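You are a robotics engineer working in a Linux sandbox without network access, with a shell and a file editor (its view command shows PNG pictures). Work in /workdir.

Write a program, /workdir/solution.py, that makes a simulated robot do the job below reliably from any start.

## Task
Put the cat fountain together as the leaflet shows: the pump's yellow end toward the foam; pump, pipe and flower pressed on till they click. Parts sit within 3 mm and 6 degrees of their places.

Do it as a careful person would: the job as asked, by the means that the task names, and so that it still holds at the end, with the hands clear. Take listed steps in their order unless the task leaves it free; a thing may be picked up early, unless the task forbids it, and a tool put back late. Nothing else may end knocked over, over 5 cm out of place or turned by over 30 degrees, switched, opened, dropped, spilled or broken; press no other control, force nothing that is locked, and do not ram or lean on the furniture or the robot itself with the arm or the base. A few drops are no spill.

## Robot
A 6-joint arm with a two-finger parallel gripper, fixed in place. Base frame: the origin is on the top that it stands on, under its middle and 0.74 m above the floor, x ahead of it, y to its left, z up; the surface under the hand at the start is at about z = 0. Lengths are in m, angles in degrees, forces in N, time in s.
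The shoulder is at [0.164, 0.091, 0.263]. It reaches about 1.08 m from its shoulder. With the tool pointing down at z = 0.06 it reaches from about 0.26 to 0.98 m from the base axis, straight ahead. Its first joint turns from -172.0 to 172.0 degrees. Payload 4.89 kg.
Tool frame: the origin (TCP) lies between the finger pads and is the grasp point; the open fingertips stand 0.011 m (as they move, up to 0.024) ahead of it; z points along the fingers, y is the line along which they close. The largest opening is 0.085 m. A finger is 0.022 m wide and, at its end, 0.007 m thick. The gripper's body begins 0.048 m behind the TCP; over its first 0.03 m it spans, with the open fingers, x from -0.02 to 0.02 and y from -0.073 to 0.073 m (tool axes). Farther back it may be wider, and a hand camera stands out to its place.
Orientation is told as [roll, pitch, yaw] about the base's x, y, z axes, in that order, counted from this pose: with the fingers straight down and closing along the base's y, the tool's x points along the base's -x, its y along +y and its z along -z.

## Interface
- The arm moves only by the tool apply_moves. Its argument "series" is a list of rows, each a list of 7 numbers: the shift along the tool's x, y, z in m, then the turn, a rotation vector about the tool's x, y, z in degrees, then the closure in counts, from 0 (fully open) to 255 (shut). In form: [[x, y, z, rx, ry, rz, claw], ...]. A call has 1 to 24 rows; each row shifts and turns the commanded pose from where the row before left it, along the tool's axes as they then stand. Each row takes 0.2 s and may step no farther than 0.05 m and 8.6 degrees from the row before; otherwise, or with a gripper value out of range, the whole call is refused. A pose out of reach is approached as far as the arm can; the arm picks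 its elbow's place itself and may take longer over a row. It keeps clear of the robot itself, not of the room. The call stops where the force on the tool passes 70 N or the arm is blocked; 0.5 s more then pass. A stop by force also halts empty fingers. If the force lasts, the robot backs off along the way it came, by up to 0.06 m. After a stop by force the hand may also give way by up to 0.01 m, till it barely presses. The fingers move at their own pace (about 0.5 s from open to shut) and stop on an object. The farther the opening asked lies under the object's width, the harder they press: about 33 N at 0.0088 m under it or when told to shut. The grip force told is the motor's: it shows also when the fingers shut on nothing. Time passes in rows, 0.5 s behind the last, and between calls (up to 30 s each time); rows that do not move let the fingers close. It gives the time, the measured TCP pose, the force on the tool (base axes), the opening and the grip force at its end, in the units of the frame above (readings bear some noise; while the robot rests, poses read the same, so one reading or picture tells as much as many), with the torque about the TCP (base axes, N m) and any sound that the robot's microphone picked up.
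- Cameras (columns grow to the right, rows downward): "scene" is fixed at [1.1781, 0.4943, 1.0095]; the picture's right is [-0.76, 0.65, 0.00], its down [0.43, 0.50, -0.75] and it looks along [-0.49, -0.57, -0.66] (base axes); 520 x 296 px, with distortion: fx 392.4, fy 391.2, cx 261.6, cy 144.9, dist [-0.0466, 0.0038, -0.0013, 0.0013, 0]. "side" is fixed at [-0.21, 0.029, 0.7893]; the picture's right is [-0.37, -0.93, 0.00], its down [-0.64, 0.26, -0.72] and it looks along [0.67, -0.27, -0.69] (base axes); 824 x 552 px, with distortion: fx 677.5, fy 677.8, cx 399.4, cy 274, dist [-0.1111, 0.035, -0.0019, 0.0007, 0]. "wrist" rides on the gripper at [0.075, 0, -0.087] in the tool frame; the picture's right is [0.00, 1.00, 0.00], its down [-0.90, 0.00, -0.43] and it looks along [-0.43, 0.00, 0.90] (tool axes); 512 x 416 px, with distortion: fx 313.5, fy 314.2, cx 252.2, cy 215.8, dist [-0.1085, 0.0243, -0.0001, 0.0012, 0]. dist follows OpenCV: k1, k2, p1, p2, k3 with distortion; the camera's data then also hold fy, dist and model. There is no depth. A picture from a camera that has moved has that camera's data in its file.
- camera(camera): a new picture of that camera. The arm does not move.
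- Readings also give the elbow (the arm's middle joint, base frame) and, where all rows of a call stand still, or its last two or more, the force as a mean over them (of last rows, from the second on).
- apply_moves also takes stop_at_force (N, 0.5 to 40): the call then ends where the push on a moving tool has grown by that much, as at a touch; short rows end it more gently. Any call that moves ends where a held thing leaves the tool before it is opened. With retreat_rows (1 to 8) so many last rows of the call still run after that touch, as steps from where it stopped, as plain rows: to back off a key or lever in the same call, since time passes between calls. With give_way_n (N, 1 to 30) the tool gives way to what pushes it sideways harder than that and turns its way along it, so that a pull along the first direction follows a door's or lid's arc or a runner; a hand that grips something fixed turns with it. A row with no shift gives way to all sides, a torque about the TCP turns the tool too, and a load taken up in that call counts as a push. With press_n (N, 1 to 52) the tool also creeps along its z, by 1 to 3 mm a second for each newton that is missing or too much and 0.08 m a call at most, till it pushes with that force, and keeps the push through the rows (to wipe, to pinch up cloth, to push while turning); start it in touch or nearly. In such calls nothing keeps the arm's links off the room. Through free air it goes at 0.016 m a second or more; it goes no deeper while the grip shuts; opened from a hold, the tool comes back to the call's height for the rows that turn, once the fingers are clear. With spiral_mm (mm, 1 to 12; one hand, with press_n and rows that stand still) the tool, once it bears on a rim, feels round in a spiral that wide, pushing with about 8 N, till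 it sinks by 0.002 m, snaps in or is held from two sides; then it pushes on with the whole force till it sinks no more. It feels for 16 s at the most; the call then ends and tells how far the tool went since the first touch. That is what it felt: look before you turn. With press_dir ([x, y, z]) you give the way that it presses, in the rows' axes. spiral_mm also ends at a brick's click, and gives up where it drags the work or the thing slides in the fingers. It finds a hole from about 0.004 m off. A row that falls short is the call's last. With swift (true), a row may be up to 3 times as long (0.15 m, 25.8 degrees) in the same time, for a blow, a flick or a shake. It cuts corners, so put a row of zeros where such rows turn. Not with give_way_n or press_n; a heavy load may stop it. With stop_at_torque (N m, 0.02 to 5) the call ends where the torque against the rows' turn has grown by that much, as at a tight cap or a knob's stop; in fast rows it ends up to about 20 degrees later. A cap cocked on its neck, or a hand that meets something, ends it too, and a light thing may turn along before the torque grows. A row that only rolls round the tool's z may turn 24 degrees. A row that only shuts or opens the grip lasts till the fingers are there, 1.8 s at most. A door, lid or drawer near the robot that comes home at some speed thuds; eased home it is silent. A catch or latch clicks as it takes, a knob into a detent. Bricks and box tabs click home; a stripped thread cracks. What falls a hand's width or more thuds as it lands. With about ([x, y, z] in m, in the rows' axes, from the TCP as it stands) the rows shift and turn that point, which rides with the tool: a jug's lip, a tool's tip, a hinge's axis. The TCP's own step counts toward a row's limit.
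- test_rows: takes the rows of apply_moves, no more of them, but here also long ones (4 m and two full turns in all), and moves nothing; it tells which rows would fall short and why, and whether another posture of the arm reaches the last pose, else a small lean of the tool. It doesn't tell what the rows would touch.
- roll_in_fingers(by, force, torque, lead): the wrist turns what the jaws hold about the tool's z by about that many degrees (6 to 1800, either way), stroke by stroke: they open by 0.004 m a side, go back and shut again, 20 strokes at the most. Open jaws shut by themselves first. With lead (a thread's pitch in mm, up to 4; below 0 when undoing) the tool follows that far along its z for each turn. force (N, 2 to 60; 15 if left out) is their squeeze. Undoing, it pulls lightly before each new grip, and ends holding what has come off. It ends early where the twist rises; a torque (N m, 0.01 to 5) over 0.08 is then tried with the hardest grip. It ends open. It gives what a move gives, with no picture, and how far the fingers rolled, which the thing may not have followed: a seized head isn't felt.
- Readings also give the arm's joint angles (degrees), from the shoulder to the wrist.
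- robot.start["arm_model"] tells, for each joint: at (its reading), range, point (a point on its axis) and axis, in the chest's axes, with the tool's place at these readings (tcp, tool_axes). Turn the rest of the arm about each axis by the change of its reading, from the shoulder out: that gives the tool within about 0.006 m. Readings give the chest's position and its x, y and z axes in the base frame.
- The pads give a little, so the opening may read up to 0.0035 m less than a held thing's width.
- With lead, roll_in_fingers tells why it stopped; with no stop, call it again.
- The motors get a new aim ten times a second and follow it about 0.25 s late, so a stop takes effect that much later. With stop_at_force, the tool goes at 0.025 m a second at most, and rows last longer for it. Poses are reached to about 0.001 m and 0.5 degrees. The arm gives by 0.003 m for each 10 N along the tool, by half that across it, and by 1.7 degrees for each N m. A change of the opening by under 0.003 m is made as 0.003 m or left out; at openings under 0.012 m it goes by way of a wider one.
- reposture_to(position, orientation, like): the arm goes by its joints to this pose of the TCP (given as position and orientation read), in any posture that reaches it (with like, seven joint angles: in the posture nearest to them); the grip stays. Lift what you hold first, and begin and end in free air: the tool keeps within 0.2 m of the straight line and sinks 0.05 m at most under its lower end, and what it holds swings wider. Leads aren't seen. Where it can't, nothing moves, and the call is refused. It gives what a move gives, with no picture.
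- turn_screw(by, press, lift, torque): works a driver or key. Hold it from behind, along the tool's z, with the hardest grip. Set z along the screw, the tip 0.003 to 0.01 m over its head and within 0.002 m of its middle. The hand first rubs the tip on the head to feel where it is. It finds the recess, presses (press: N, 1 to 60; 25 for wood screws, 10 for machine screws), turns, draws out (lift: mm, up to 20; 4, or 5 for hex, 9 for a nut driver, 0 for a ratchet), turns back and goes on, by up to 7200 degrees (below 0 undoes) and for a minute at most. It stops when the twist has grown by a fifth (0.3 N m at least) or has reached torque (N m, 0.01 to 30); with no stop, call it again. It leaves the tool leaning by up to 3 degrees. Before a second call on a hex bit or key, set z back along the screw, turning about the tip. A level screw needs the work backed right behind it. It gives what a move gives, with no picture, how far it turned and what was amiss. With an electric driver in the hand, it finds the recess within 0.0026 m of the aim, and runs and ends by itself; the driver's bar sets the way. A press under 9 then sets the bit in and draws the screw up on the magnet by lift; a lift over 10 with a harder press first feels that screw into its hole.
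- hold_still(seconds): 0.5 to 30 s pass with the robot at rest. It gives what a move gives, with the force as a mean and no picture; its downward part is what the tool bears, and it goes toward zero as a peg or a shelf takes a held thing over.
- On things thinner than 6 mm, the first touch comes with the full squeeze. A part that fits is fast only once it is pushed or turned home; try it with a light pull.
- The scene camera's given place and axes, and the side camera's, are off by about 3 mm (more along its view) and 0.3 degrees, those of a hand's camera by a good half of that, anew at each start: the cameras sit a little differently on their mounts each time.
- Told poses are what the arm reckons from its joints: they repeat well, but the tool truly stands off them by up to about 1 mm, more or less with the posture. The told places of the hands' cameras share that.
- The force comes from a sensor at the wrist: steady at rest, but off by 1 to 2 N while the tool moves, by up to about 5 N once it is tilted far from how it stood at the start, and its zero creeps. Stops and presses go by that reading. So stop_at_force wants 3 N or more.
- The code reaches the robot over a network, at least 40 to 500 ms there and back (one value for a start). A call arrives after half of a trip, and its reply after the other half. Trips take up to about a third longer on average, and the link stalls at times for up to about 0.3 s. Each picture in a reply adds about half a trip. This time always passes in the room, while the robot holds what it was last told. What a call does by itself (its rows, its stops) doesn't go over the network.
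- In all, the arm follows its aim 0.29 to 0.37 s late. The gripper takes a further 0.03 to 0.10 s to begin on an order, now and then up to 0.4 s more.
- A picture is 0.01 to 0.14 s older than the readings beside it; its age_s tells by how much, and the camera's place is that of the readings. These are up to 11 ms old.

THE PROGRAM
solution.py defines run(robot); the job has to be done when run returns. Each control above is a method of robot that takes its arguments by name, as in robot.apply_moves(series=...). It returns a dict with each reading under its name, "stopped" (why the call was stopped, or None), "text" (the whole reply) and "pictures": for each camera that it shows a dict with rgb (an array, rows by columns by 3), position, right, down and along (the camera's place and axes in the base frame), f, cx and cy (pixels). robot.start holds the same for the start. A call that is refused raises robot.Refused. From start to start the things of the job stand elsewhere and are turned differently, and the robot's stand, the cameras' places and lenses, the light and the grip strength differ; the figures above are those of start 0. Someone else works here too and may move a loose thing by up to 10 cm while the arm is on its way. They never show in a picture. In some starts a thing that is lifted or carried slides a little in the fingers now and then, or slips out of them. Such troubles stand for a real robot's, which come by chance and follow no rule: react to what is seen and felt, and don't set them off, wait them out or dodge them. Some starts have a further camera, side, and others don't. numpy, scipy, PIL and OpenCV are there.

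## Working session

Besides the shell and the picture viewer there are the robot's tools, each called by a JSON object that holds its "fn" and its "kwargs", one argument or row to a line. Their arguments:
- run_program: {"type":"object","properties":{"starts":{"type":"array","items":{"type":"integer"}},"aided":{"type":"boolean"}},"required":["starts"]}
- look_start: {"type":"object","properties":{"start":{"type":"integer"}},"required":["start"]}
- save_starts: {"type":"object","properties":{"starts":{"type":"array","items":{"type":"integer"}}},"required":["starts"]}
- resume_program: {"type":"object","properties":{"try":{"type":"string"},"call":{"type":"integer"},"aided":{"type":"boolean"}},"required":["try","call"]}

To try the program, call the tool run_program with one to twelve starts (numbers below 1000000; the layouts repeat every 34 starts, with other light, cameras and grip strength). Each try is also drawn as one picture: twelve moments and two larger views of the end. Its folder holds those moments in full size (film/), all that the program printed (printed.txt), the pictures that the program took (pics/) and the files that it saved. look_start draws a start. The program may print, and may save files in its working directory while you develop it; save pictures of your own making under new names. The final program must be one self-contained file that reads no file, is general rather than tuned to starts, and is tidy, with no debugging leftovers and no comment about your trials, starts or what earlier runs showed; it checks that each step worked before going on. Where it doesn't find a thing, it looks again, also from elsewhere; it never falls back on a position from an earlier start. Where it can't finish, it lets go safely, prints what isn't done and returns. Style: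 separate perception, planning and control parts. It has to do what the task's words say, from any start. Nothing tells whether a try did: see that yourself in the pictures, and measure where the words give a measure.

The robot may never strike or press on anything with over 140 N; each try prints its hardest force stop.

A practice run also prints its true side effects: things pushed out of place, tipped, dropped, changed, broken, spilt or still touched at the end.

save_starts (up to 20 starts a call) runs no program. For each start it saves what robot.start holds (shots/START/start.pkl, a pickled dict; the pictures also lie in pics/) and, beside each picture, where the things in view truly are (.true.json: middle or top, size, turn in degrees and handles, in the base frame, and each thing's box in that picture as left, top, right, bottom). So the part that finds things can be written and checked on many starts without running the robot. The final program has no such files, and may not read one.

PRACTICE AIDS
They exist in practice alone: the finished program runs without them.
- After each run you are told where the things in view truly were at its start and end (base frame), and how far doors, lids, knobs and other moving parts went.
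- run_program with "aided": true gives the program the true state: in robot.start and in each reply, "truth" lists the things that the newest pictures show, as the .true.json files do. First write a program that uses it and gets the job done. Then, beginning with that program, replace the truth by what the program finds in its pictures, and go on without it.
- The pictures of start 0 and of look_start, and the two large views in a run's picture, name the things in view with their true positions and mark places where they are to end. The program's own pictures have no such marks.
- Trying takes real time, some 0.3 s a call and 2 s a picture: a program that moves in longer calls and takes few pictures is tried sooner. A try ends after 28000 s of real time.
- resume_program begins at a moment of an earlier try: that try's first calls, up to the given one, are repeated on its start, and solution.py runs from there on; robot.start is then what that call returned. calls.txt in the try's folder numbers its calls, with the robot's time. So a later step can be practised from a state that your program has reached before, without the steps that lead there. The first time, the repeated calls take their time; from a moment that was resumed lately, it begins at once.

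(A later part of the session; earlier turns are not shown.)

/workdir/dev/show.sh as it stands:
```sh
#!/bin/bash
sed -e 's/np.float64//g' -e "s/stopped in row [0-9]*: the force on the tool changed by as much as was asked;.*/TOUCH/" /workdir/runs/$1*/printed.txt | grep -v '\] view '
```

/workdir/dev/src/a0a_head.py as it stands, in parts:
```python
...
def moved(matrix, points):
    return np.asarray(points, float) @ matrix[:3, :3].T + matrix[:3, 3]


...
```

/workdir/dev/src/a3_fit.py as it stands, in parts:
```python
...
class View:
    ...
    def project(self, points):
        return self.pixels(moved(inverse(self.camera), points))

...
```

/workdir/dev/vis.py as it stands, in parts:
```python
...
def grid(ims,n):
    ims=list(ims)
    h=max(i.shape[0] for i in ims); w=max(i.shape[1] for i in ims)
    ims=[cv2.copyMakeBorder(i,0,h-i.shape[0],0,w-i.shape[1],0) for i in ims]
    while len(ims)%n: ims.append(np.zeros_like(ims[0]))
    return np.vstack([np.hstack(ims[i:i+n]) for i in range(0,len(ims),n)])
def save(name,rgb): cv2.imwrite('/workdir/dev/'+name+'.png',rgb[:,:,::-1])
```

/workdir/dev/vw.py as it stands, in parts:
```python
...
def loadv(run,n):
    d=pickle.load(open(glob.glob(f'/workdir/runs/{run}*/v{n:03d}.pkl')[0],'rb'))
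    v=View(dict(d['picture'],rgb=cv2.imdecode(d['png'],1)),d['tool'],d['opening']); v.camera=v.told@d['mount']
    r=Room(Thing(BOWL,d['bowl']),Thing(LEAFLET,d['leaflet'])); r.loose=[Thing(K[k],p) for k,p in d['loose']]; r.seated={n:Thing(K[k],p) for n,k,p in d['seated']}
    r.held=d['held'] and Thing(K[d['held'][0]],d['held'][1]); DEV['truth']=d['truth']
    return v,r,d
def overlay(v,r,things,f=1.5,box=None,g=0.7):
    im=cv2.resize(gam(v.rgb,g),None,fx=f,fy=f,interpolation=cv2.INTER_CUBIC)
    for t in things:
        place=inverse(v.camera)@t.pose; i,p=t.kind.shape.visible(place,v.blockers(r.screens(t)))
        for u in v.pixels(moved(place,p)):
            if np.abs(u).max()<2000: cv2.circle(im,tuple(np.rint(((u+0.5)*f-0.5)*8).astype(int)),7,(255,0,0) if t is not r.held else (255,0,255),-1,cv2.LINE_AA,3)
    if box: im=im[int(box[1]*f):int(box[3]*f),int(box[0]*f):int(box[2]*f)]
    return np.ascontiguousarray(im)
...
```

```bash
cd /workdir/dev; ./show.sh 008 | cut -c1-260; ls /workdir/runs /workdir/runs/008*
```

```text
[0] landmarks 0.5301 0.8134
[9] bowl [(0.6171932999986084), (0.48403796097758944), (0.4750552769883189), (0.3553116504923037)]
[19] mount [-0.21 -0.29  3.45] [-0.06  0.05 -0.03] 0.7388
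[22]    filter [((0.82), '-1.8,-0.9,0'), ((0.78), '-2.0,-0.4,-0')]
[22]    foam [((0.12), '-341.5,-659.1,67'), ((0.1), '-250.4,-601.1,69'), ((0.1), '-320.9,-679.0,69'), ((0.1), '-282.3,-340.9,52')]
[22]    pump [((0.69), '-2.2,-0.6,-0'), ((0.2), '323.6,-262.6,157')]
[22]    pipe [((0.44), '-119.0,123.3,109'), ((0.38), '-230.2,50.5,-164'), ((0.37), '-213.3,60.5,5'), ((0.32), '-37.8,113.1,5')]
[22]    dish [((0.43), '-2.3,-1.6,-0'), ((0.3), '-273.4,-475.3,63'), ((0.3), '-264.2,-464.7,62'), ((0.21), '-260.4,-486.0,54')]
[22]    flower [((0.67), '-1.7,-0.9,1')]
[22]    holder [((0.78), '-2.5,-1.4,-0')]
[22] survey [('filter', '-1.8,-0.9,0'), ('holder', '-2.5,-1.4,-0'), ('filter', '-2.0,-0.4,-0'), ('pump', '-2.2,-0.6,-0'), ('flower', '-1.7,-0.9,1'), ('dish', '-2.3,-1.6,-0')] 0.6323
[32]    filter [((0.05), '-98.7,747.1,-8'), ((0.04), '-156.6,493.2,-6'), ((0.03), '-157.2,558.2,-9'), ((0.03), '276.3,799.4,-4')]
[32]    foam [((0.53), '-1.0,-0.6,4')]
[32]    pump [((0.02), '11.8,287.1,62'), ((0.02), '12.4,317.4,63'), ((0.02), '12.3,305.1,62'), ((0.02), '11.2,265.2,63')]
[32]    pipe [((0.33), '26.8,639.2,-41'), ((0.33), '143.1,498.3,46'), ((0.3), '-17.4,515.3,-48'), ((0.29), '8.1,591.5,5')]
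[32]    dish [((0.7), '-0.7,-0.8,-0')]
[32]    flower [((0.04), '-46.0,584.7,-12')]
[32]    holder [((0.3), '262.9,476.5,-63')]
[32] survey [('filter', '-1.8,-0.9,0'), ('holder', '-2.5,-1.4,-0'), ('filter', '-2.0,-0.4,-0'), ('dish', '-0.7,-0.8,-0'), ('pump', '-2.2,-0.6,-0'), ('flower', '-1.7,-0.9,1'), ('foam', '-1.0,-0.6,4')] 0.4624
[41]    filter [((0.76), '-2.4,-0.5,0')]
[41]    foam [((0.42), '-454.6,-1134.1,-67'), ((0.13), '-451.1,-1110.3,-82'), ((0.09), '-252.7,-618.0,66'), ((0.07), '-282.3,-589.4,80')]
[41]    pump [((0.09), '152.4,-312.0,-18'), ((0.04), '189.2,-739.3,149')]
[41]    pipe [((0.4), '-1.2,-0.6,-1'), ((0.4), '-122.5,115.3,108'), ((0.37), '-162.9,154.6,-65'), ((0.35), '-205.8,155.2,24')]
[41]    dish [((0.33), '-268.9,-495.0,62'), ((0.18), '-357.6,-573.9,63'), ((0.15), '-361.0,-567.2,57'), ((0.12), '-266.1,-490.4,37')]
[41]    flower [((0.06), '-252.0,123.8,12'), ((0.06), '-277.5,150.9,-10'), ((0.06), '-287.6,162.8,-10'), ((0.04), '-308.5,113.2,-9')]
[41]    holder [((0.81), '-2.1,-0.1,-0')]
[41] survey [('filter', '-1.8,-0.9,0'), ('holder', '-2.1,-0.1,-0'), ('filter', '-2.0,-0.4,-0'), ('dish', '-0.7,-0.8,-0'), ('pump', '-2.2,-0.6,-0'), ('pipe', '-1.2,-0.6,-1'), ('flower', '-1.7,-0.9,1'), ('foam', '-1.0,-0.6,4')] 0.2538
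[41] PLAN pump True 0.0929 4.9984 5.0
[50] confirm pump [((0.64), '-0.5,-0.2,0'), ((0.64), '-0.5,-0.2,0'), ((0.27), '-0.8,3.6,92')]
[53] confirm pump [((0.65), '-0.1,-0.4,-0')]
[58] gripped 0.036 0.036
[60] held pump [-1.23  0.4  -0.28] [-0.21  4.02 -0.06] 0.514
[64] held pump [-0.48  0.37  0.55] [-0.01 -0.56 -0.05] 0.6157
[64] fountain fit [ 0.56  0.26  0.18 -0.02  0.09  0.04] 0.7547 269 [0.13 0.12 0.17 0.14 0.12 0.12]
[64] bowl -0.9,0.4,-0
[66] held pump [-0.4  -0.12  0.27] [-0.09 -0.47 -0.28] 0.5436
[66] fountain fit [ 0.64  0.04 -0.07  0.01  0.   -0.12] 0.7235 83 [0.18 0.22 0.16 0.15 0.15 0.55]
[66] bowl -0.3,0.5,-0
[67] above pump [-0.24 -0.3  15.02] [-0.08  0.2  -0.1 ] [ 1.   0.3 -0.3] None
[69]    > TOUCH
[69] touch pump [ 0.25 -0.38  3.42] [-0.08  0.2  -0.1 ] [0.9 0.8 1.3] TOUCH
[71] press pump [ 0.48 -0.3   2.61] [ 0.12  0.3  -0.11] [1.  2.6 9. ] None
[74] press pump [ 0.5  -0.42  2.41] [ 0.12  0.4  -0.11] [ 2.8  3.2 19.7] None
[76]    > heard: snap
[76] press pump [1.16 0.06 0.52] [ 0.02 -0.   -0.11] [ 1.6  8.5 30.5] None
[77] eased pump [1.11 0.16 0.52] [ 0.02  0.1  -0.11] [2.9 0.2 5. ] None
[83] fountain fit [-0.71 -0.28 -0.12 -0.    0.17  0.06] 0.7002 531 [0.1  0.1  0.14 0.14 0.11 0.1 ]
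[83] check pump [0.89 0.08 0.25] [ 0.15 -0.08 -0.68] 0.6664
[83] PLAN foam True 0.0459 0.0008 0.1658
[87] confirm foam [((0.58), '-0.9,-0.1,0'), ((0.59), '-0.8,-0.1,0')]
[89] confirm foam [((0.54), '-0.7,0.4,-0')]
[94] gripped 0.0296 0.036
[96] held foam [-0.49 -0.    0.13] [-0.01 -0.71  0.04] 0.5866
[100] held foam [ 0.56 -0.   -1.93] [ 0.01  2.55 -0.1 ] 0.6541
[100] fountain fit [-0.32 -0.1   0.2  -0.01 -0.02  0.04] 0.7198 441 [0.13 0.1  0.19 0.14 0.13 0.13]
[100] bowl -1.2,-0.0,-0
[102] held foam [-1.19  0.   -1.1 ] [ 0.02 -0.09 -0.09] 0.8032
[102] fountain fit [ 0.45  0.03 -0.16  0.02  0.01  0.13] 0.6495 236 [0.11 0.1  0.16 0.14 0.14 0.23]
[102] bowl -0.8,0.1,-0
[103] above foam [ 0.27 -0.5  15.04] [-0.03  0.04  0.21] [ 0.9  0.5 -0.1] None
[105]    > TOUCH
[105] touch foam [ 0.27 -0.5   4.74] [-0.03  0.04  0.21] [0.8 0.  0.6] TOUCH
[107]    > the tool went since the first touch: [0.0, 0.0, -0.0008] / stopped in row 5: the held thing left the tool; the commanded pose is now the measured one
[107] spiral foam [ 0.65 -0.67  3.34] [-0.03  0.04  0.21] [1.1 0.5 1.5] stopped in row 5: the held thing left the tool; the commanded pose is now the measured one
[108] eased foam [ 0.55 -0.65  3.44] [-0.03  0.04  0.21] [1.2 0.4 1.2] None
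[112] fountain fit [-0.12  0.08  0.05  0.    0.02 -0.11] 0.6562 464 [0.13 0.1  0.16 0.14 0.13 0.13]
[112] check foam [-0.53 -0.1   1.75] [-0.09 -0.04  0.17] 0.7495
[112] PLAN pipe True 2.611 49.9951 42.5823
[117] confirm pipe [((0.43), '0.3,0.5,-0'), ((0.43), '0.3,0.5,-0'), ((0.39), '8.5,4.0,-1'), ((0.3), '-3.8,-1.5,180')]
[119] confirm pipe [((0.41), '0.3,0.7,-0')]
[125] gripped 0.0179 0.018
[126] held pipe [-0.29  0.35  1.2 ] [ 0.11 -0.12 -0.83] 0.5249
[132] held pipe [-0.64  0.2  -0.04] [-0.02 -0.26 -0.14] 0.445
[132] fountain fit [ 0.37  0.2  -0.38  0.1   0.02 -0.03] 0.5649 515 [0.21 0.11 0.17 0.13 0.11 0.16]
[132] bowl -0.6,0.4,-0
[134] held pipe [-0.02  0.12 -1.14] [-0.03  0.6  -0.  ] 0.4262
[134] fountain fit [ 0.01  0.04 -0.25  0.06  0.09 -0.04] 0.5412 421 [0.21 0.09 0.12 0.13 0.1  0.14]
[134] bowl -0.6,0.4,-0
[135] above pipe [-1.03  0.63 12.92] [ 0.26  0.1  -0.09] [-1.8 -0.2  1.1] None
[136]    > TOUCH
[136] touch pipe [-0.69  0.14  8.98] [0.19 0.2  0.05] [-1.1 -1.  -0.1] TOUCH
[155]    > the tool went since the first touch: [-0.0036, 0.0015, -0.0021]
[155] spiral pipe [-3.38  0.76  1.33] [-1.05 -0.61  3.79] [ 1.7 -9.6  7.1] None
[156] eased pipe [-3.47  0.77  1.8 ] [-0.76 -0.5   3.86] [ 1.8 -6.9  4. ] None
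[161] fountain fit [-0.37  0.09 -0.42  0.13  0.01  0.14] 0.4469 634 [0.26 0.11 0.18 0.13 0.11 0.14]
[161] check pipe [ 0.42 -0.15  3.67] [-0.24 -0.5   3.85] 0.5965
[161] PLAN filter holder True 0.0694 0.0302 0.1358
[164] confirm holder [((0.9), '-1.1,0.3,-0'), ((0.9), '-1.1,0.3,-0'), ((0.34), '-37.0,35.1,-0')]
[167] confirm holder [((0.88), '-0.8,0.4,-0')]
[173] gripped 0.032 0.032
[174] held holder [0.07 0.14 0.06] [-0.15 -0.02  0.02] 0.8516
[178] held holder [0.57 0.08 0.07] [ 0.01 -0.04 -0.01] 0.7959
[178] fountain fit [0. 0. 0. 0. 0. 0.] 0.0 0 [3.   3.   0.5  0.15 0.15 1.5 ]
[178] bowl -1.0,0.5,-0
[180] held holder [-0.35 -0.17 -0.28] [ 0.05 -0.02  0.01] 0.8001
[180] fountain fit [-0.38 -0.83  0.06  0.01 -0.   -0.12] 0.0 0 [3.   3.   0.5  0.15 0.15 1.5 ]
[180] bowl -1.2,-0.4,-0
[181] above holder [ 0.23 -0.73 66.24] [-0.18  0.1   0.  ] [ 0.4  0.6 -0.7] None
[186]    > TOUCH
[186] touch holder [ 0.23 -0.73  2.64] [-0.18  0.1   0.  ] [ 1.1 -0.3  0.8] TOUCH
[188] eased holder [ 0.15 -0.61  2.64] [-0.18  0.1   0.  ] [ 0.7 -0.4  0.8] None
[192] fountain fit [ 0.29  0.   -0.42  0.05  0.11  0.01] 0.7032 826 [0.12 0.14 0.17 0.12 0.1  0.08]
[192] check holder [ 0.03 -0.56  2.6 ] [ 0.   -0.07  0.03] 0.7643
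[192] PLAN first filter True 0.0155 0.0059 0.1155
[195] confirm filter [((0.84), '-0.9,-0.5,0'), ((0.84), '-0.9,-0.5,0')]
[197] confirm filter [((0.82), '-0.9,-0.6,0')]
[203] gripped 0.042 0.042
[205] held filter [-0.06  0.22 -0.31] [ 0.06 -0.44 -0.22] 0.7663
[208] held filter [-0.07  0.01  0.2 ] [0.13 0.12 0.05] 0.7383
[208] fountain fit [-0.12  0.04 -0.08  0.04  0.12  0.  ] 0.6685 471 [0.16 0.13 0.2  0.11 0.12 0.09]
[208] bowl -1.1,-0.3,-0
[210] held filter [ 0.32 -0.21 -0.2 ] [0.05 0.02 0.03] 0.7939
[210] fountain fit [ 0.68 -0.03  0.01 -0.02  0.06 -0.04] 0.6591 402 [0.17 0.12 0.16 0.11 0.11 0.09]
[210] bowl -0.4,-0.3,-0
[211] above filter [-0.71 -0.06 22.98] [-0.1  -0.06  0.1 ] [ 1.5  1.  -0.1] None
[214]    > TOUCH
[214] touch filter [-0.2  -0.05  2.08] [-0.1  -0.06  0.1 ] [1.1 0.7 0.3] TOUCH
[215] eased filter [-0.2  -0.05  2.18] [-0.1  -0.06  0.1 ] [0.7 0.5 0.1] None
[220] fountain fit [-0.43 -0.18 -0.23  0.02  0.24 -0.01] 0.687 855 [0.13 0.12 0.17 0.12 0.1  0.06]
[220] check filter [-0.06 -0.27  1.15] [-0.28 -0.03 -0.05] 0.8355
[220] PLAN second filter True 0.018 0.0185 0.242
[222] confirm filter [((0.84), '-0.9,-0.3,-0'), ((0.84), '-0.9,-0.3,-0')]
[225] confirm filter [((0.83), '-0.5,-0.5,-0')]
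[230] gripped 0.042 0.042
[231] held filter [-0.08  0.5   0.53] [0.   0.53 0.18] 0.7038
[235] held filter [ 0.02 -0.2  -0.4 ] [ 0.04 -0.34 -0.08] 0.701
[235] fountain fit [ 1.75 -0.21 -0.39 -0.02  0.06 -0.49] 0.5491 207 [0.22 0.29 0.25 0.14 0.13 0.19]
[235] bowl 1.0,-0.4,-1
[236] held filter [ 0.09 -0.46  0.23] [0.12 0.25 0.02] 0.7578
[236] fountain fit [ 0.2   0.09 -0.45 -0.03  0.    0.22] 0.5659 115 [0.24 0.33 0.24 0.14 0.14 0.25]
[236] bowl 1.2,-0.3,-1
[238] above filter [-0.57  0.06 23.05] [0.03 0.26 0.1 ] [ 0.6  0.3 -0.5] None
[240]    > TOUCH
[240] touch filter [-0.21 -0.2   7.15] [0.03 0.26 0.1 ] [ 1.  -0.7  1. ] TOUCH
[258]    > the tool went since the first touch: [-0.0037, 0.0011, -0.005]
[258] spiral filter [-4.07  1.89  1.28] [ 1.13  0.46 -0.19] [-0.2  1.6  7.8] None
[259] eased filter [-3.93  1.72  1.43] [ 1.03  0.36 -0.19] [0.6 1.1 2.2] None
[263] fountain fit [-3.05  2.35 -0.08 -0.02  0.01 -0.13] 0.5483 473 [0.16 0.26 0.22 0.13 0.12 0.17]
[263] check filter [-0.54 -1.1   2.24] [0.36 0.56 0.01] 0.7411
[263] PLAN dish True 0.059 0.0322 0.016
[266] confirm dish [((0.81), '-0.6,-0.9,-0'), ((0.82), '-0.6,-0.9,-0')]
[269] confirm dish [((0.68), '-0.7,-1.2,-0')]
[275] gripped 0.0439 0.044
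[276] held dish [ 0.14  0.03 -1.47] [-0.22  1.   -0.27] 0.7464
[280] held dish [0.17 0.22 0.29] [ 0.07  0.28 -0.04] 0.6479
[280] fountain fit [0. 0. 0. 0. 0. 0.] 0.0 0 [3.   3.   0.5  0.15 0.15 1.5 ]
[280] bowl -1.2,0.5,0
[281] held dish [-0.17 -0.06 -0.48] [ 0.03 -0.86  0.06] 0.6846
[281] fountain fit [0. 0. 0. 0. 0. 0.] 0.0 0 [3.   3.   0.5  0.15 0.15 1.5 ]
[281] bowl -1.2,0.5,0
[283] above dish [-0.51  0.47 52.68] [-0.22  0.02  0.09] [ 2.1 -0.1 -1.6] None
[288]    > TOUCH
[288] touch dish [-0.28  0.23  0.39] [-0.22 -0.08  0.09] [ 0.8  0.7 -2. ] TOUCH
[289] eased dish [-0.28  0.23  0.69] [-0.22 -0.08  0.09] [ 0.7  0.7 -2.1] None
[293] fountain fit [ 0.15  0.1  -0.66  0.   -0.05 -0.06] 0.6656 457 [0.23 0.26 0.32 0.14 0.13 0.11]
[293] check dish [ 0.32  1.12 -1.43] [ 0.06 -0.59 -0.03] 0.7714
[293] PLAN flower True 0.0046 0.004 0.0506
[298] confirm flower [((0.61), '-0.7,-0.5,-0'), ((0.61), '-0.7,-0.4,-0')]
[300] confirm flower [((0.0), '-4.8,66.8,-0')]
[305] gripped 0.0 0.0475
[307] held flower [-0.41 -0.   -0.21] [-0.01  0.02  0.07] 0.0204
[311] held flower [-0.56  0.11 -0.25] [-0.01  0.03  0.22] 0.098
[311] fountain fit [-0.44 -0.11 -0.14  0.03 -0.02 -0.09] 0.5329 466 [0.15 0.24 0.24 0.14 0.13 0.11]
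[311] bowl -1.5,0.5,1
[312] held flower [ 2.49 -0.03  1.06] [ 0.   -0.36 -0.04] 0.066
[312] fountain fit [ 0.51 -4.11 -0.9   0.05 -0.01  1.19] 0.2109 622 [0.15 0.32 0.21 0.13 0.14 0.17]
[312] bowl -0.3,-3.6,5
[314] above flower [-0.04 -2.09 12.79] [-0.11 -0.02 -0.06] [1.  0.1 0.1] None
[315]    > TOUCH
[315] touch flower [ 0.11 -2.47  8.29] [-0.21 -0.02 -0.06] [0.8 0.  0.5] TOUCH
[333]    > the tool went since the first touch: [0.0024, 0.0006, 0.0]
[333] spiral flower [ 4.78 -1.92  8.01] [-0.21  0.08 -0.06] [-0.6 -0.1  7.1] None
[334] eased flower [ 4.54 -2.14  8.11] [-0.21  0.08  0.04] [ 0.6 -0.2  5.2] None
[339] fountain fit [ 1.89  0.57 -0.05  0.    0.02 -0.11] 0.0385 1067 [0.3  0.43 0.45 0.15 0.14 0.36]
[339] check flower [34.24 -4.62 10.22] [-0.23  0.27  1.68] 0.0837
/workdir/runs:
002_start1
004_start3
005_start31
006_start17
007_start17
008_start36

/workdir/runs/008_start36:
calls.txt
film
film.png
pics
printed.txt
solution.py
v001.pkl
v002.pkl
v003.pkl
v004.pkl
v005.pkl
v006.pkl
v007.pkl
v008.pkl
v009.pkl
v010.pkl
v011.pkl
v012.pkl
v013.pkl
v014.pkl
v015.pkl
v016.pkl
v017.pkl
v018.pkl
v019.pkl
v020.pkl
v021.pkl
v022.pkl
v023.pkl
v024.pkl
v025.pkl
v026.pkl
v027.pkl
v028.pkl
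v029.pkl
v030.pkl
v031.pkl
v032.pkl
v033.pkl
v034.pkl
v035.pkl
v036.pkl
v037.pkl
v038.pkl
v039.pkl
v040.pkl
v041.pkl
v042.pkl
v043.pkl
v044.pkl
v045.pkl
v046.pkl
v047.pkl
v048.pkl
v049.pkl
v050.pkl
v051.pkl
v052.pkl
v053.pkl
v054.pkl
v055.pkl
v056.pkl
v057.pkl
v058.pkl
v059.pkl
v060.pkl
v061.pkl
v062.pkl
v063.pkl
v064.pkl
v065.pkl
v066.pkl
```

```bash
cd /workdir/dev; python3 vw.py 008 1.0 23 24 25 26 27 28 47 48 49; cat vis.py lib.py
```

```text
import cv2,numpy as np,pickle
def load(path,cam='wrist'):
    d=pickle.load(open(path,'rb')); return d['pictures'][cam]
def proj(c,P):
    P=np.atleast_2d(P)-c['position']; x=P@c['right']/(P@c['along']); y=P@c['down']/(P@c['along'])
    k1,k2,p1,p2,k3=c['dist']; r2=x*x+y*y; s=1+k1*r2+k2*r2*r2
    return np.c_[c['cx']+c['f']*(x*s+2*p1*x*y+p2*(r2+2*x*x)),c['cy']+c['fy']*(y*s+p1*(r2+2*y*y)+2*p2*x*y)]
def ray(c,uv):
    K=np.array([[c['f'],0,c['cx']],[0,c['fy'],c['cy']],[0,0,1]])
    n=cv2.undistortPoints(np.array(uv,float).reshape(-1,1,2),K,np.array(c['dist'],float)).reshape(-1,2)
    return n[:,:1]*c['right']+n[:,1:]*c['down']+c['along']
def onz(c,uv,z):
    d=ray(c,uv); return c['position']+d*((z-c['position'][2])/d[:,2])[:,None]
def tri(obs):
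    A=np.zeros((3,3));b=np.zeros(3)
    for c,uv in obs:
        d=ray(c,uv)[0]; d/=np.linalg.norm(d); M=np.eye(3)-np.outer(d,d); A+=M; b+=M@c['position']
    return np.linalg.solve(A,b)
def gam(im,g=0.7): return np.clip(255*(im/255.)**g,0,255).astype(np.uint8)
def grid(ims,n):
    ims=list(ims)
    h=max(i.shape[0] for i in ims); w=max(i.shape[1] for i in ims)
    ims=[cv2.copyMakeBorder(i,0,h-i.shape[0],0,w-i.shape[1],0) for i in ims]
    while len(ims)%n: ims.append(np.zeros_like(ims[0]))
    return np.vstack([np.hstack(ims[i:i+n]) for i in range(0,len(ims),n)])
def save(name,rgb): cv2.imwrite('/workdir/dev/'+name+'.png',rgb[:,:,::-1])
import glob,os
def source(skip=()):
    return ''.join(open(f).read() for f in sorted(glob.glob('/workdir/dev/src/a*.py')) if os.path.basename(f)[:2] not in skip)
```

View /workdir/dev/a.png

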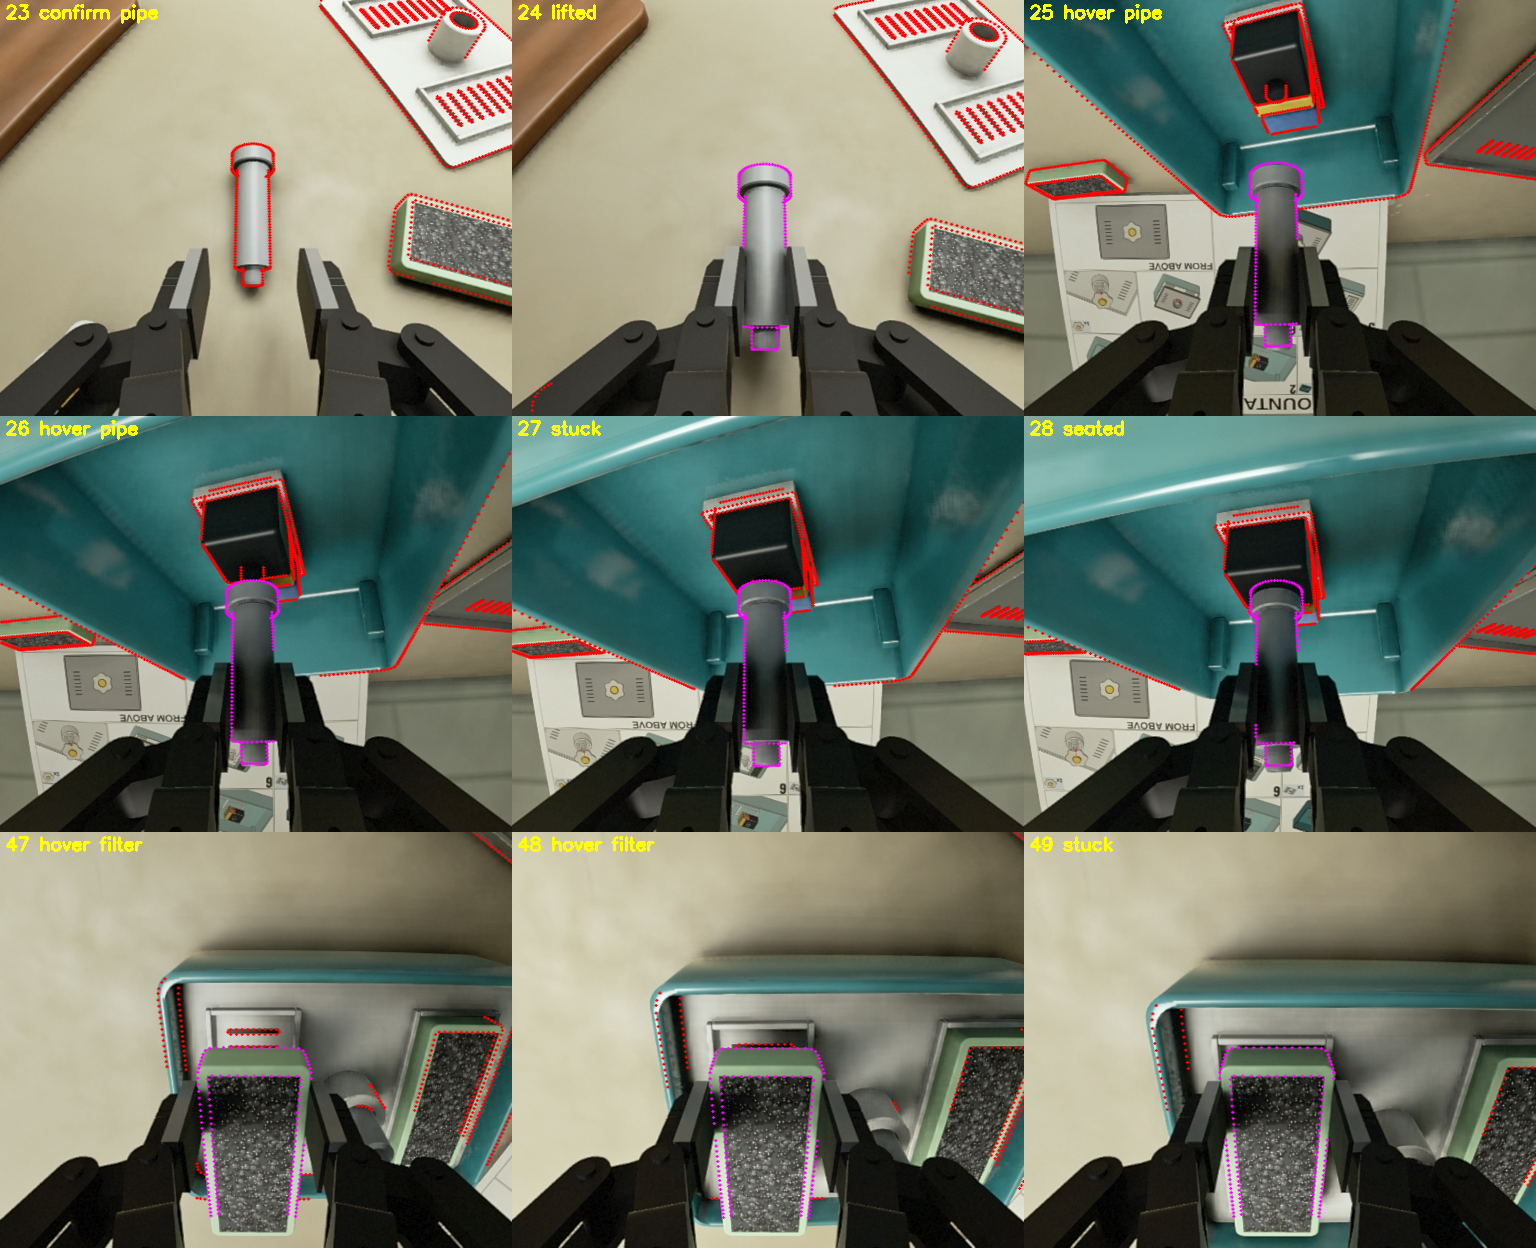

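View /workdir/runs/008_start36/film.png

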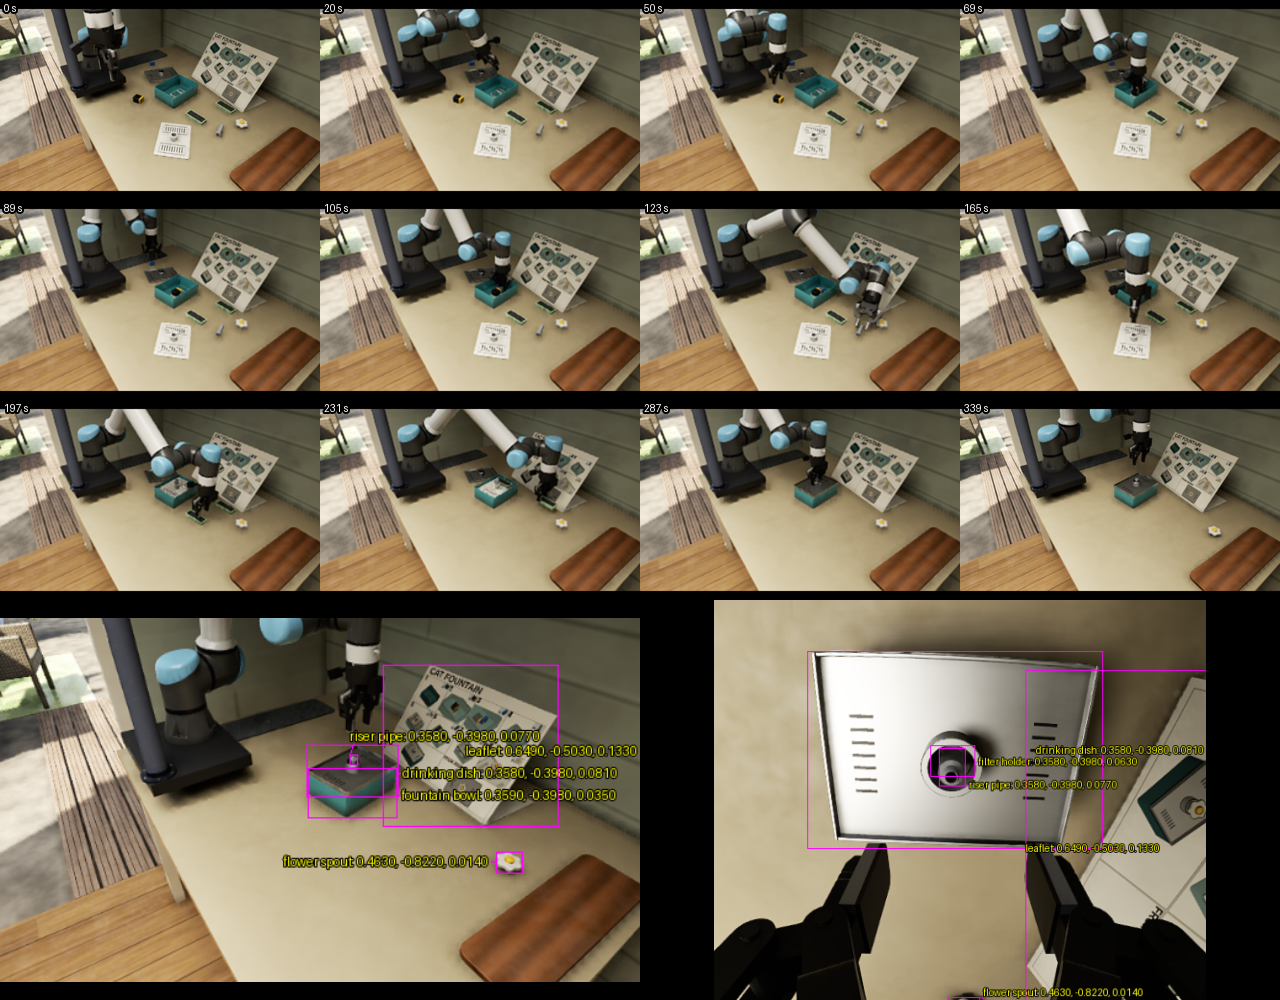

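```bash
cd /workdir/dev; cat ba.py | head -70; grep '\] view' ../runs/008*/printed.txt | awk '{printf "%s %s%s; ", $3,$4,$5}'; python3 - <<'E'
import sys; sys.argv=['x']
exec(open('vw.py').read().split("if __name__")[0])
ims=[]
for n,box in ((1,None),(2,None),(3,None),(10,None)):
    v,r,d=loadv('008',n); 
    c=v.project(moved(r.bowl.pose,[(0.01,0,0.01)]))[0]
    b=(max(0,c[0]-80),max(0,c[1]-60),max(0,c[0]-80)+160,max(0,c[1]-60)+120)
    ims.append(overlay(v,r,[],4.5,b))
save('a',grid(ims,2))
E
```

```text
import sys
exec(''.join(open('/workdir/dev/src/'+f).read() for f in('a0_head.py','a1_shapes.py','a3_fit.py'))+open('proto_models.py').read())
from vis import load,gam,grid,save
from common import truth
np.set_printoptions(suppress=True,precision=2,linewidth=170)
T={t['name'].split()[1]:t for t in truth(17) if not(t['name']=='carbon filter' and t['centre'][0]>0.5)}
FING=[Solid.box((-.013,.04,-.07),(.013,.08,.013)),Solid.box((-.013,-.08,-.07),(.013,-.04,.013)),Solid.box((-.04,-.04,-.2),(.02,.04,-.047))]
MOUNT=pose(np.column_stack([[0,1,0],[-0.90268,0,-0.4303],[-0.4303,0,0.90268]]),(0.075,0,-0.0878))
BL=[f.at(inverse(MOUNT)) for f in FING]
def base(n):
    t=T[n]; P=flat_pose(*t['centre'][:2],t['yaw'])
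    if n=='pipe': P=P@shift(0,0,0.0106)@turn(Y,92.6)@shift(0,0,-0.0375)
    return P
V={n:[View(load(f'../runs/006_start17/{n}_{i}.pkl')) for i in range(9)] for n in DIMS}
def draw(v,shape,place,bl,f=2,box=None):
    im=cv2.resize(gam(v.rgb,0.8),None,fx=f,fy=f,interpolation=cv2.INTER_CUBIC)
    i,p=shape.visible(place,bl); uv=v.pixels(moved(place,p))
    for u in uv: cv2.circle(im,tuple(np.rint(((u+0.5)*f-0.5)*8).astype(int)),8,(255,0,0),-1,cv2.LINE_AA,3)
    if box: im=im[box[1]*f:box[3]*f,box[0]*f:box[2]*f]
    return im
# hand-eye from holder
def sights(n,shape,he=None):
    B=base(n); C=pose(None,B[:3,3]*[1,1,0])
    def mk(v):
        def place(x):
            H=nudge(x[3:9]) if he is None else he
            return inverse(v.told@H)@C@flat_pose(x[0],x[1],x[2])@inverse(C)@B
        return Sight(v,shape,place,BL)
    return [mk(v) for v in V[n]]
sig=[.002,.002,1,.002,.002,.002,.2,.2,.2]
for n in ('holder','dish','bowl','filter'):
    f=fit_edges(sights(n,globals()['m_'+n](DIMS[n])),sig,10); print(n,f.x*([1e3,1e3,1]+[1e3]*3+[1]*3),round(f.score,2),f.count)
    if n=='holder': HE=nudge(f.x[3:])
ims=[]
for n in DIMS:
    d=dict(DIMS[n]); keys=list(d); mk=globals()['m_'+n]; x=np.zeros(3); sg=np.array([.002,.002,2])
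    x=fit_edges(sights(n,mk(d),HE),sg,8).x
    per=np.zeros((9,2))
    for it in range(8):
        sh=mk(d); S=sights(n,sh,HE); A=[];b=[];W=[]
        alts=[mk(dict(d,**{k:d[k]+1e-7})) for k in keys]
        for vi,s in enumerate(S):
            sc=EdgeScan([s],x,sg,4.0); miss,mer=sc._match(np.zeros(3),1.5 if it<3 else 0.8)
            place=s.place(x); idx,pts=sh.visible(place,BL); uv=s.view.pixels(moved(place,pts)); ok=s.view.contains(uv); idx=idx[ok];pts=pts[ok];uv=uv[ok]
            al=unit(s.view.pixels(moved(place,pts+1e-4*sh.samples[idx,3:6]))-uv); ac=np.c_[-al[:,1],al[:,0]]
            cols=[]
            for a in alts:
                if len(a.samples)!=len(sh.samples): cols.append(np.zeros(len(idx))); continue
                sm=a.samples[idx]; p2=sm[:,:3]+sm[:,12:13]*unit(np.cross(sm[:,3:6],unit(inverse(place)[:3,3]-sm[:,:3])))
                cols.append(((s.view.pixels(moved(place,p2))-uv)*ac).sum(1)/1e-7*0.002)
            A.append(np.c_[sc.slope,np.array(cols).T]); b.append(miss); W.append(mer)
        A=np.vstack(A);b=np.concatenate(b);W=np.concatenate(W)
        pr=np.r_[-x/sg,[(DIMS[n][k]-d[k])/0.002 for k in keys]]
        st=np.linalg.solve(A.T@(A*W[:,None])+np.eye(A.shape[1])*3,A.T@(W*b)+3*pr)
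        x=x+st[:3]*sg
        for k,v in zip(keys,st[3:]): d[k]+=v*0.002
    print(n,x*[1e3,1e3,1],{k:round(float(v)*1e3,1) for k,v in d.items()})
    sh=mk(d); S=sights(n,sh,HE)
    F=[fit_edges([s],sg,8) for s in S]; print('   single',np.array([(f.x-x)*[1e3,1e3,1] for f in F]).std(0),np.array([f.score for f in F]))
    for i in (1,5): ims.append(draw(V[n][i],sh,S[i].place(x),BL,2 if n in('bowl','dish','holder') else 4,(56,40,456,400) if n in('bowl','dish','holder') else (156,126,356,306)))
save('a',grid(ims[0:6:2]+ims[6:7],2)); save('b',grid([ims[7],ims[8],ims[12],ims[15]],2))
1 look; 2 look; 3 look; 4 look; 5 look; 6 look; 7 confirmpump; 8 confirmpump; 9 lifted; 10 hoverpump; 11 hoverpump; 12 seated; 13 checkpump; 14 confirmfoam; 15 confirmfoam; 16 lifted; 17 hoverfoam; 18 hoverfoam; 19 stuck; 20 seated; 21 checkfoam; 22 confirmpipe; 23 confirmpipe; 24 lifted; 25 hoverpipe; 26 hoverpipe; 27 stuck; 28 seated; 29 checkpipe; 30 confirmholder; 31 confirmholder; 32 lifted; 33 hoverholder; 34 hoverholder; 35 seated; 36 checkholder; 37 confirmfilter; 38 confirmfilter; 39 lifted; 40 hoverfilter; 41 hoverfilter; 42 seated; 43 checkfilter; 44 confirmfilter; 45 confirmfilter; 46 lifted; 47 hoverfilter; 48 hoverfilter; 49 stuck; 50 seated; 51 checkfilter; 52 confirmdish; 53 confirmdish; 54 lifted; 55 hoverdish; 56 hoverdish; 57 seated; 58 checkdish; 59 confirmflower; 60 confirmflower; 61 lifted; 62 hoverflower; 63 hoverflower; 64 stuck; 65 seated; 66 checkflower; 
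```

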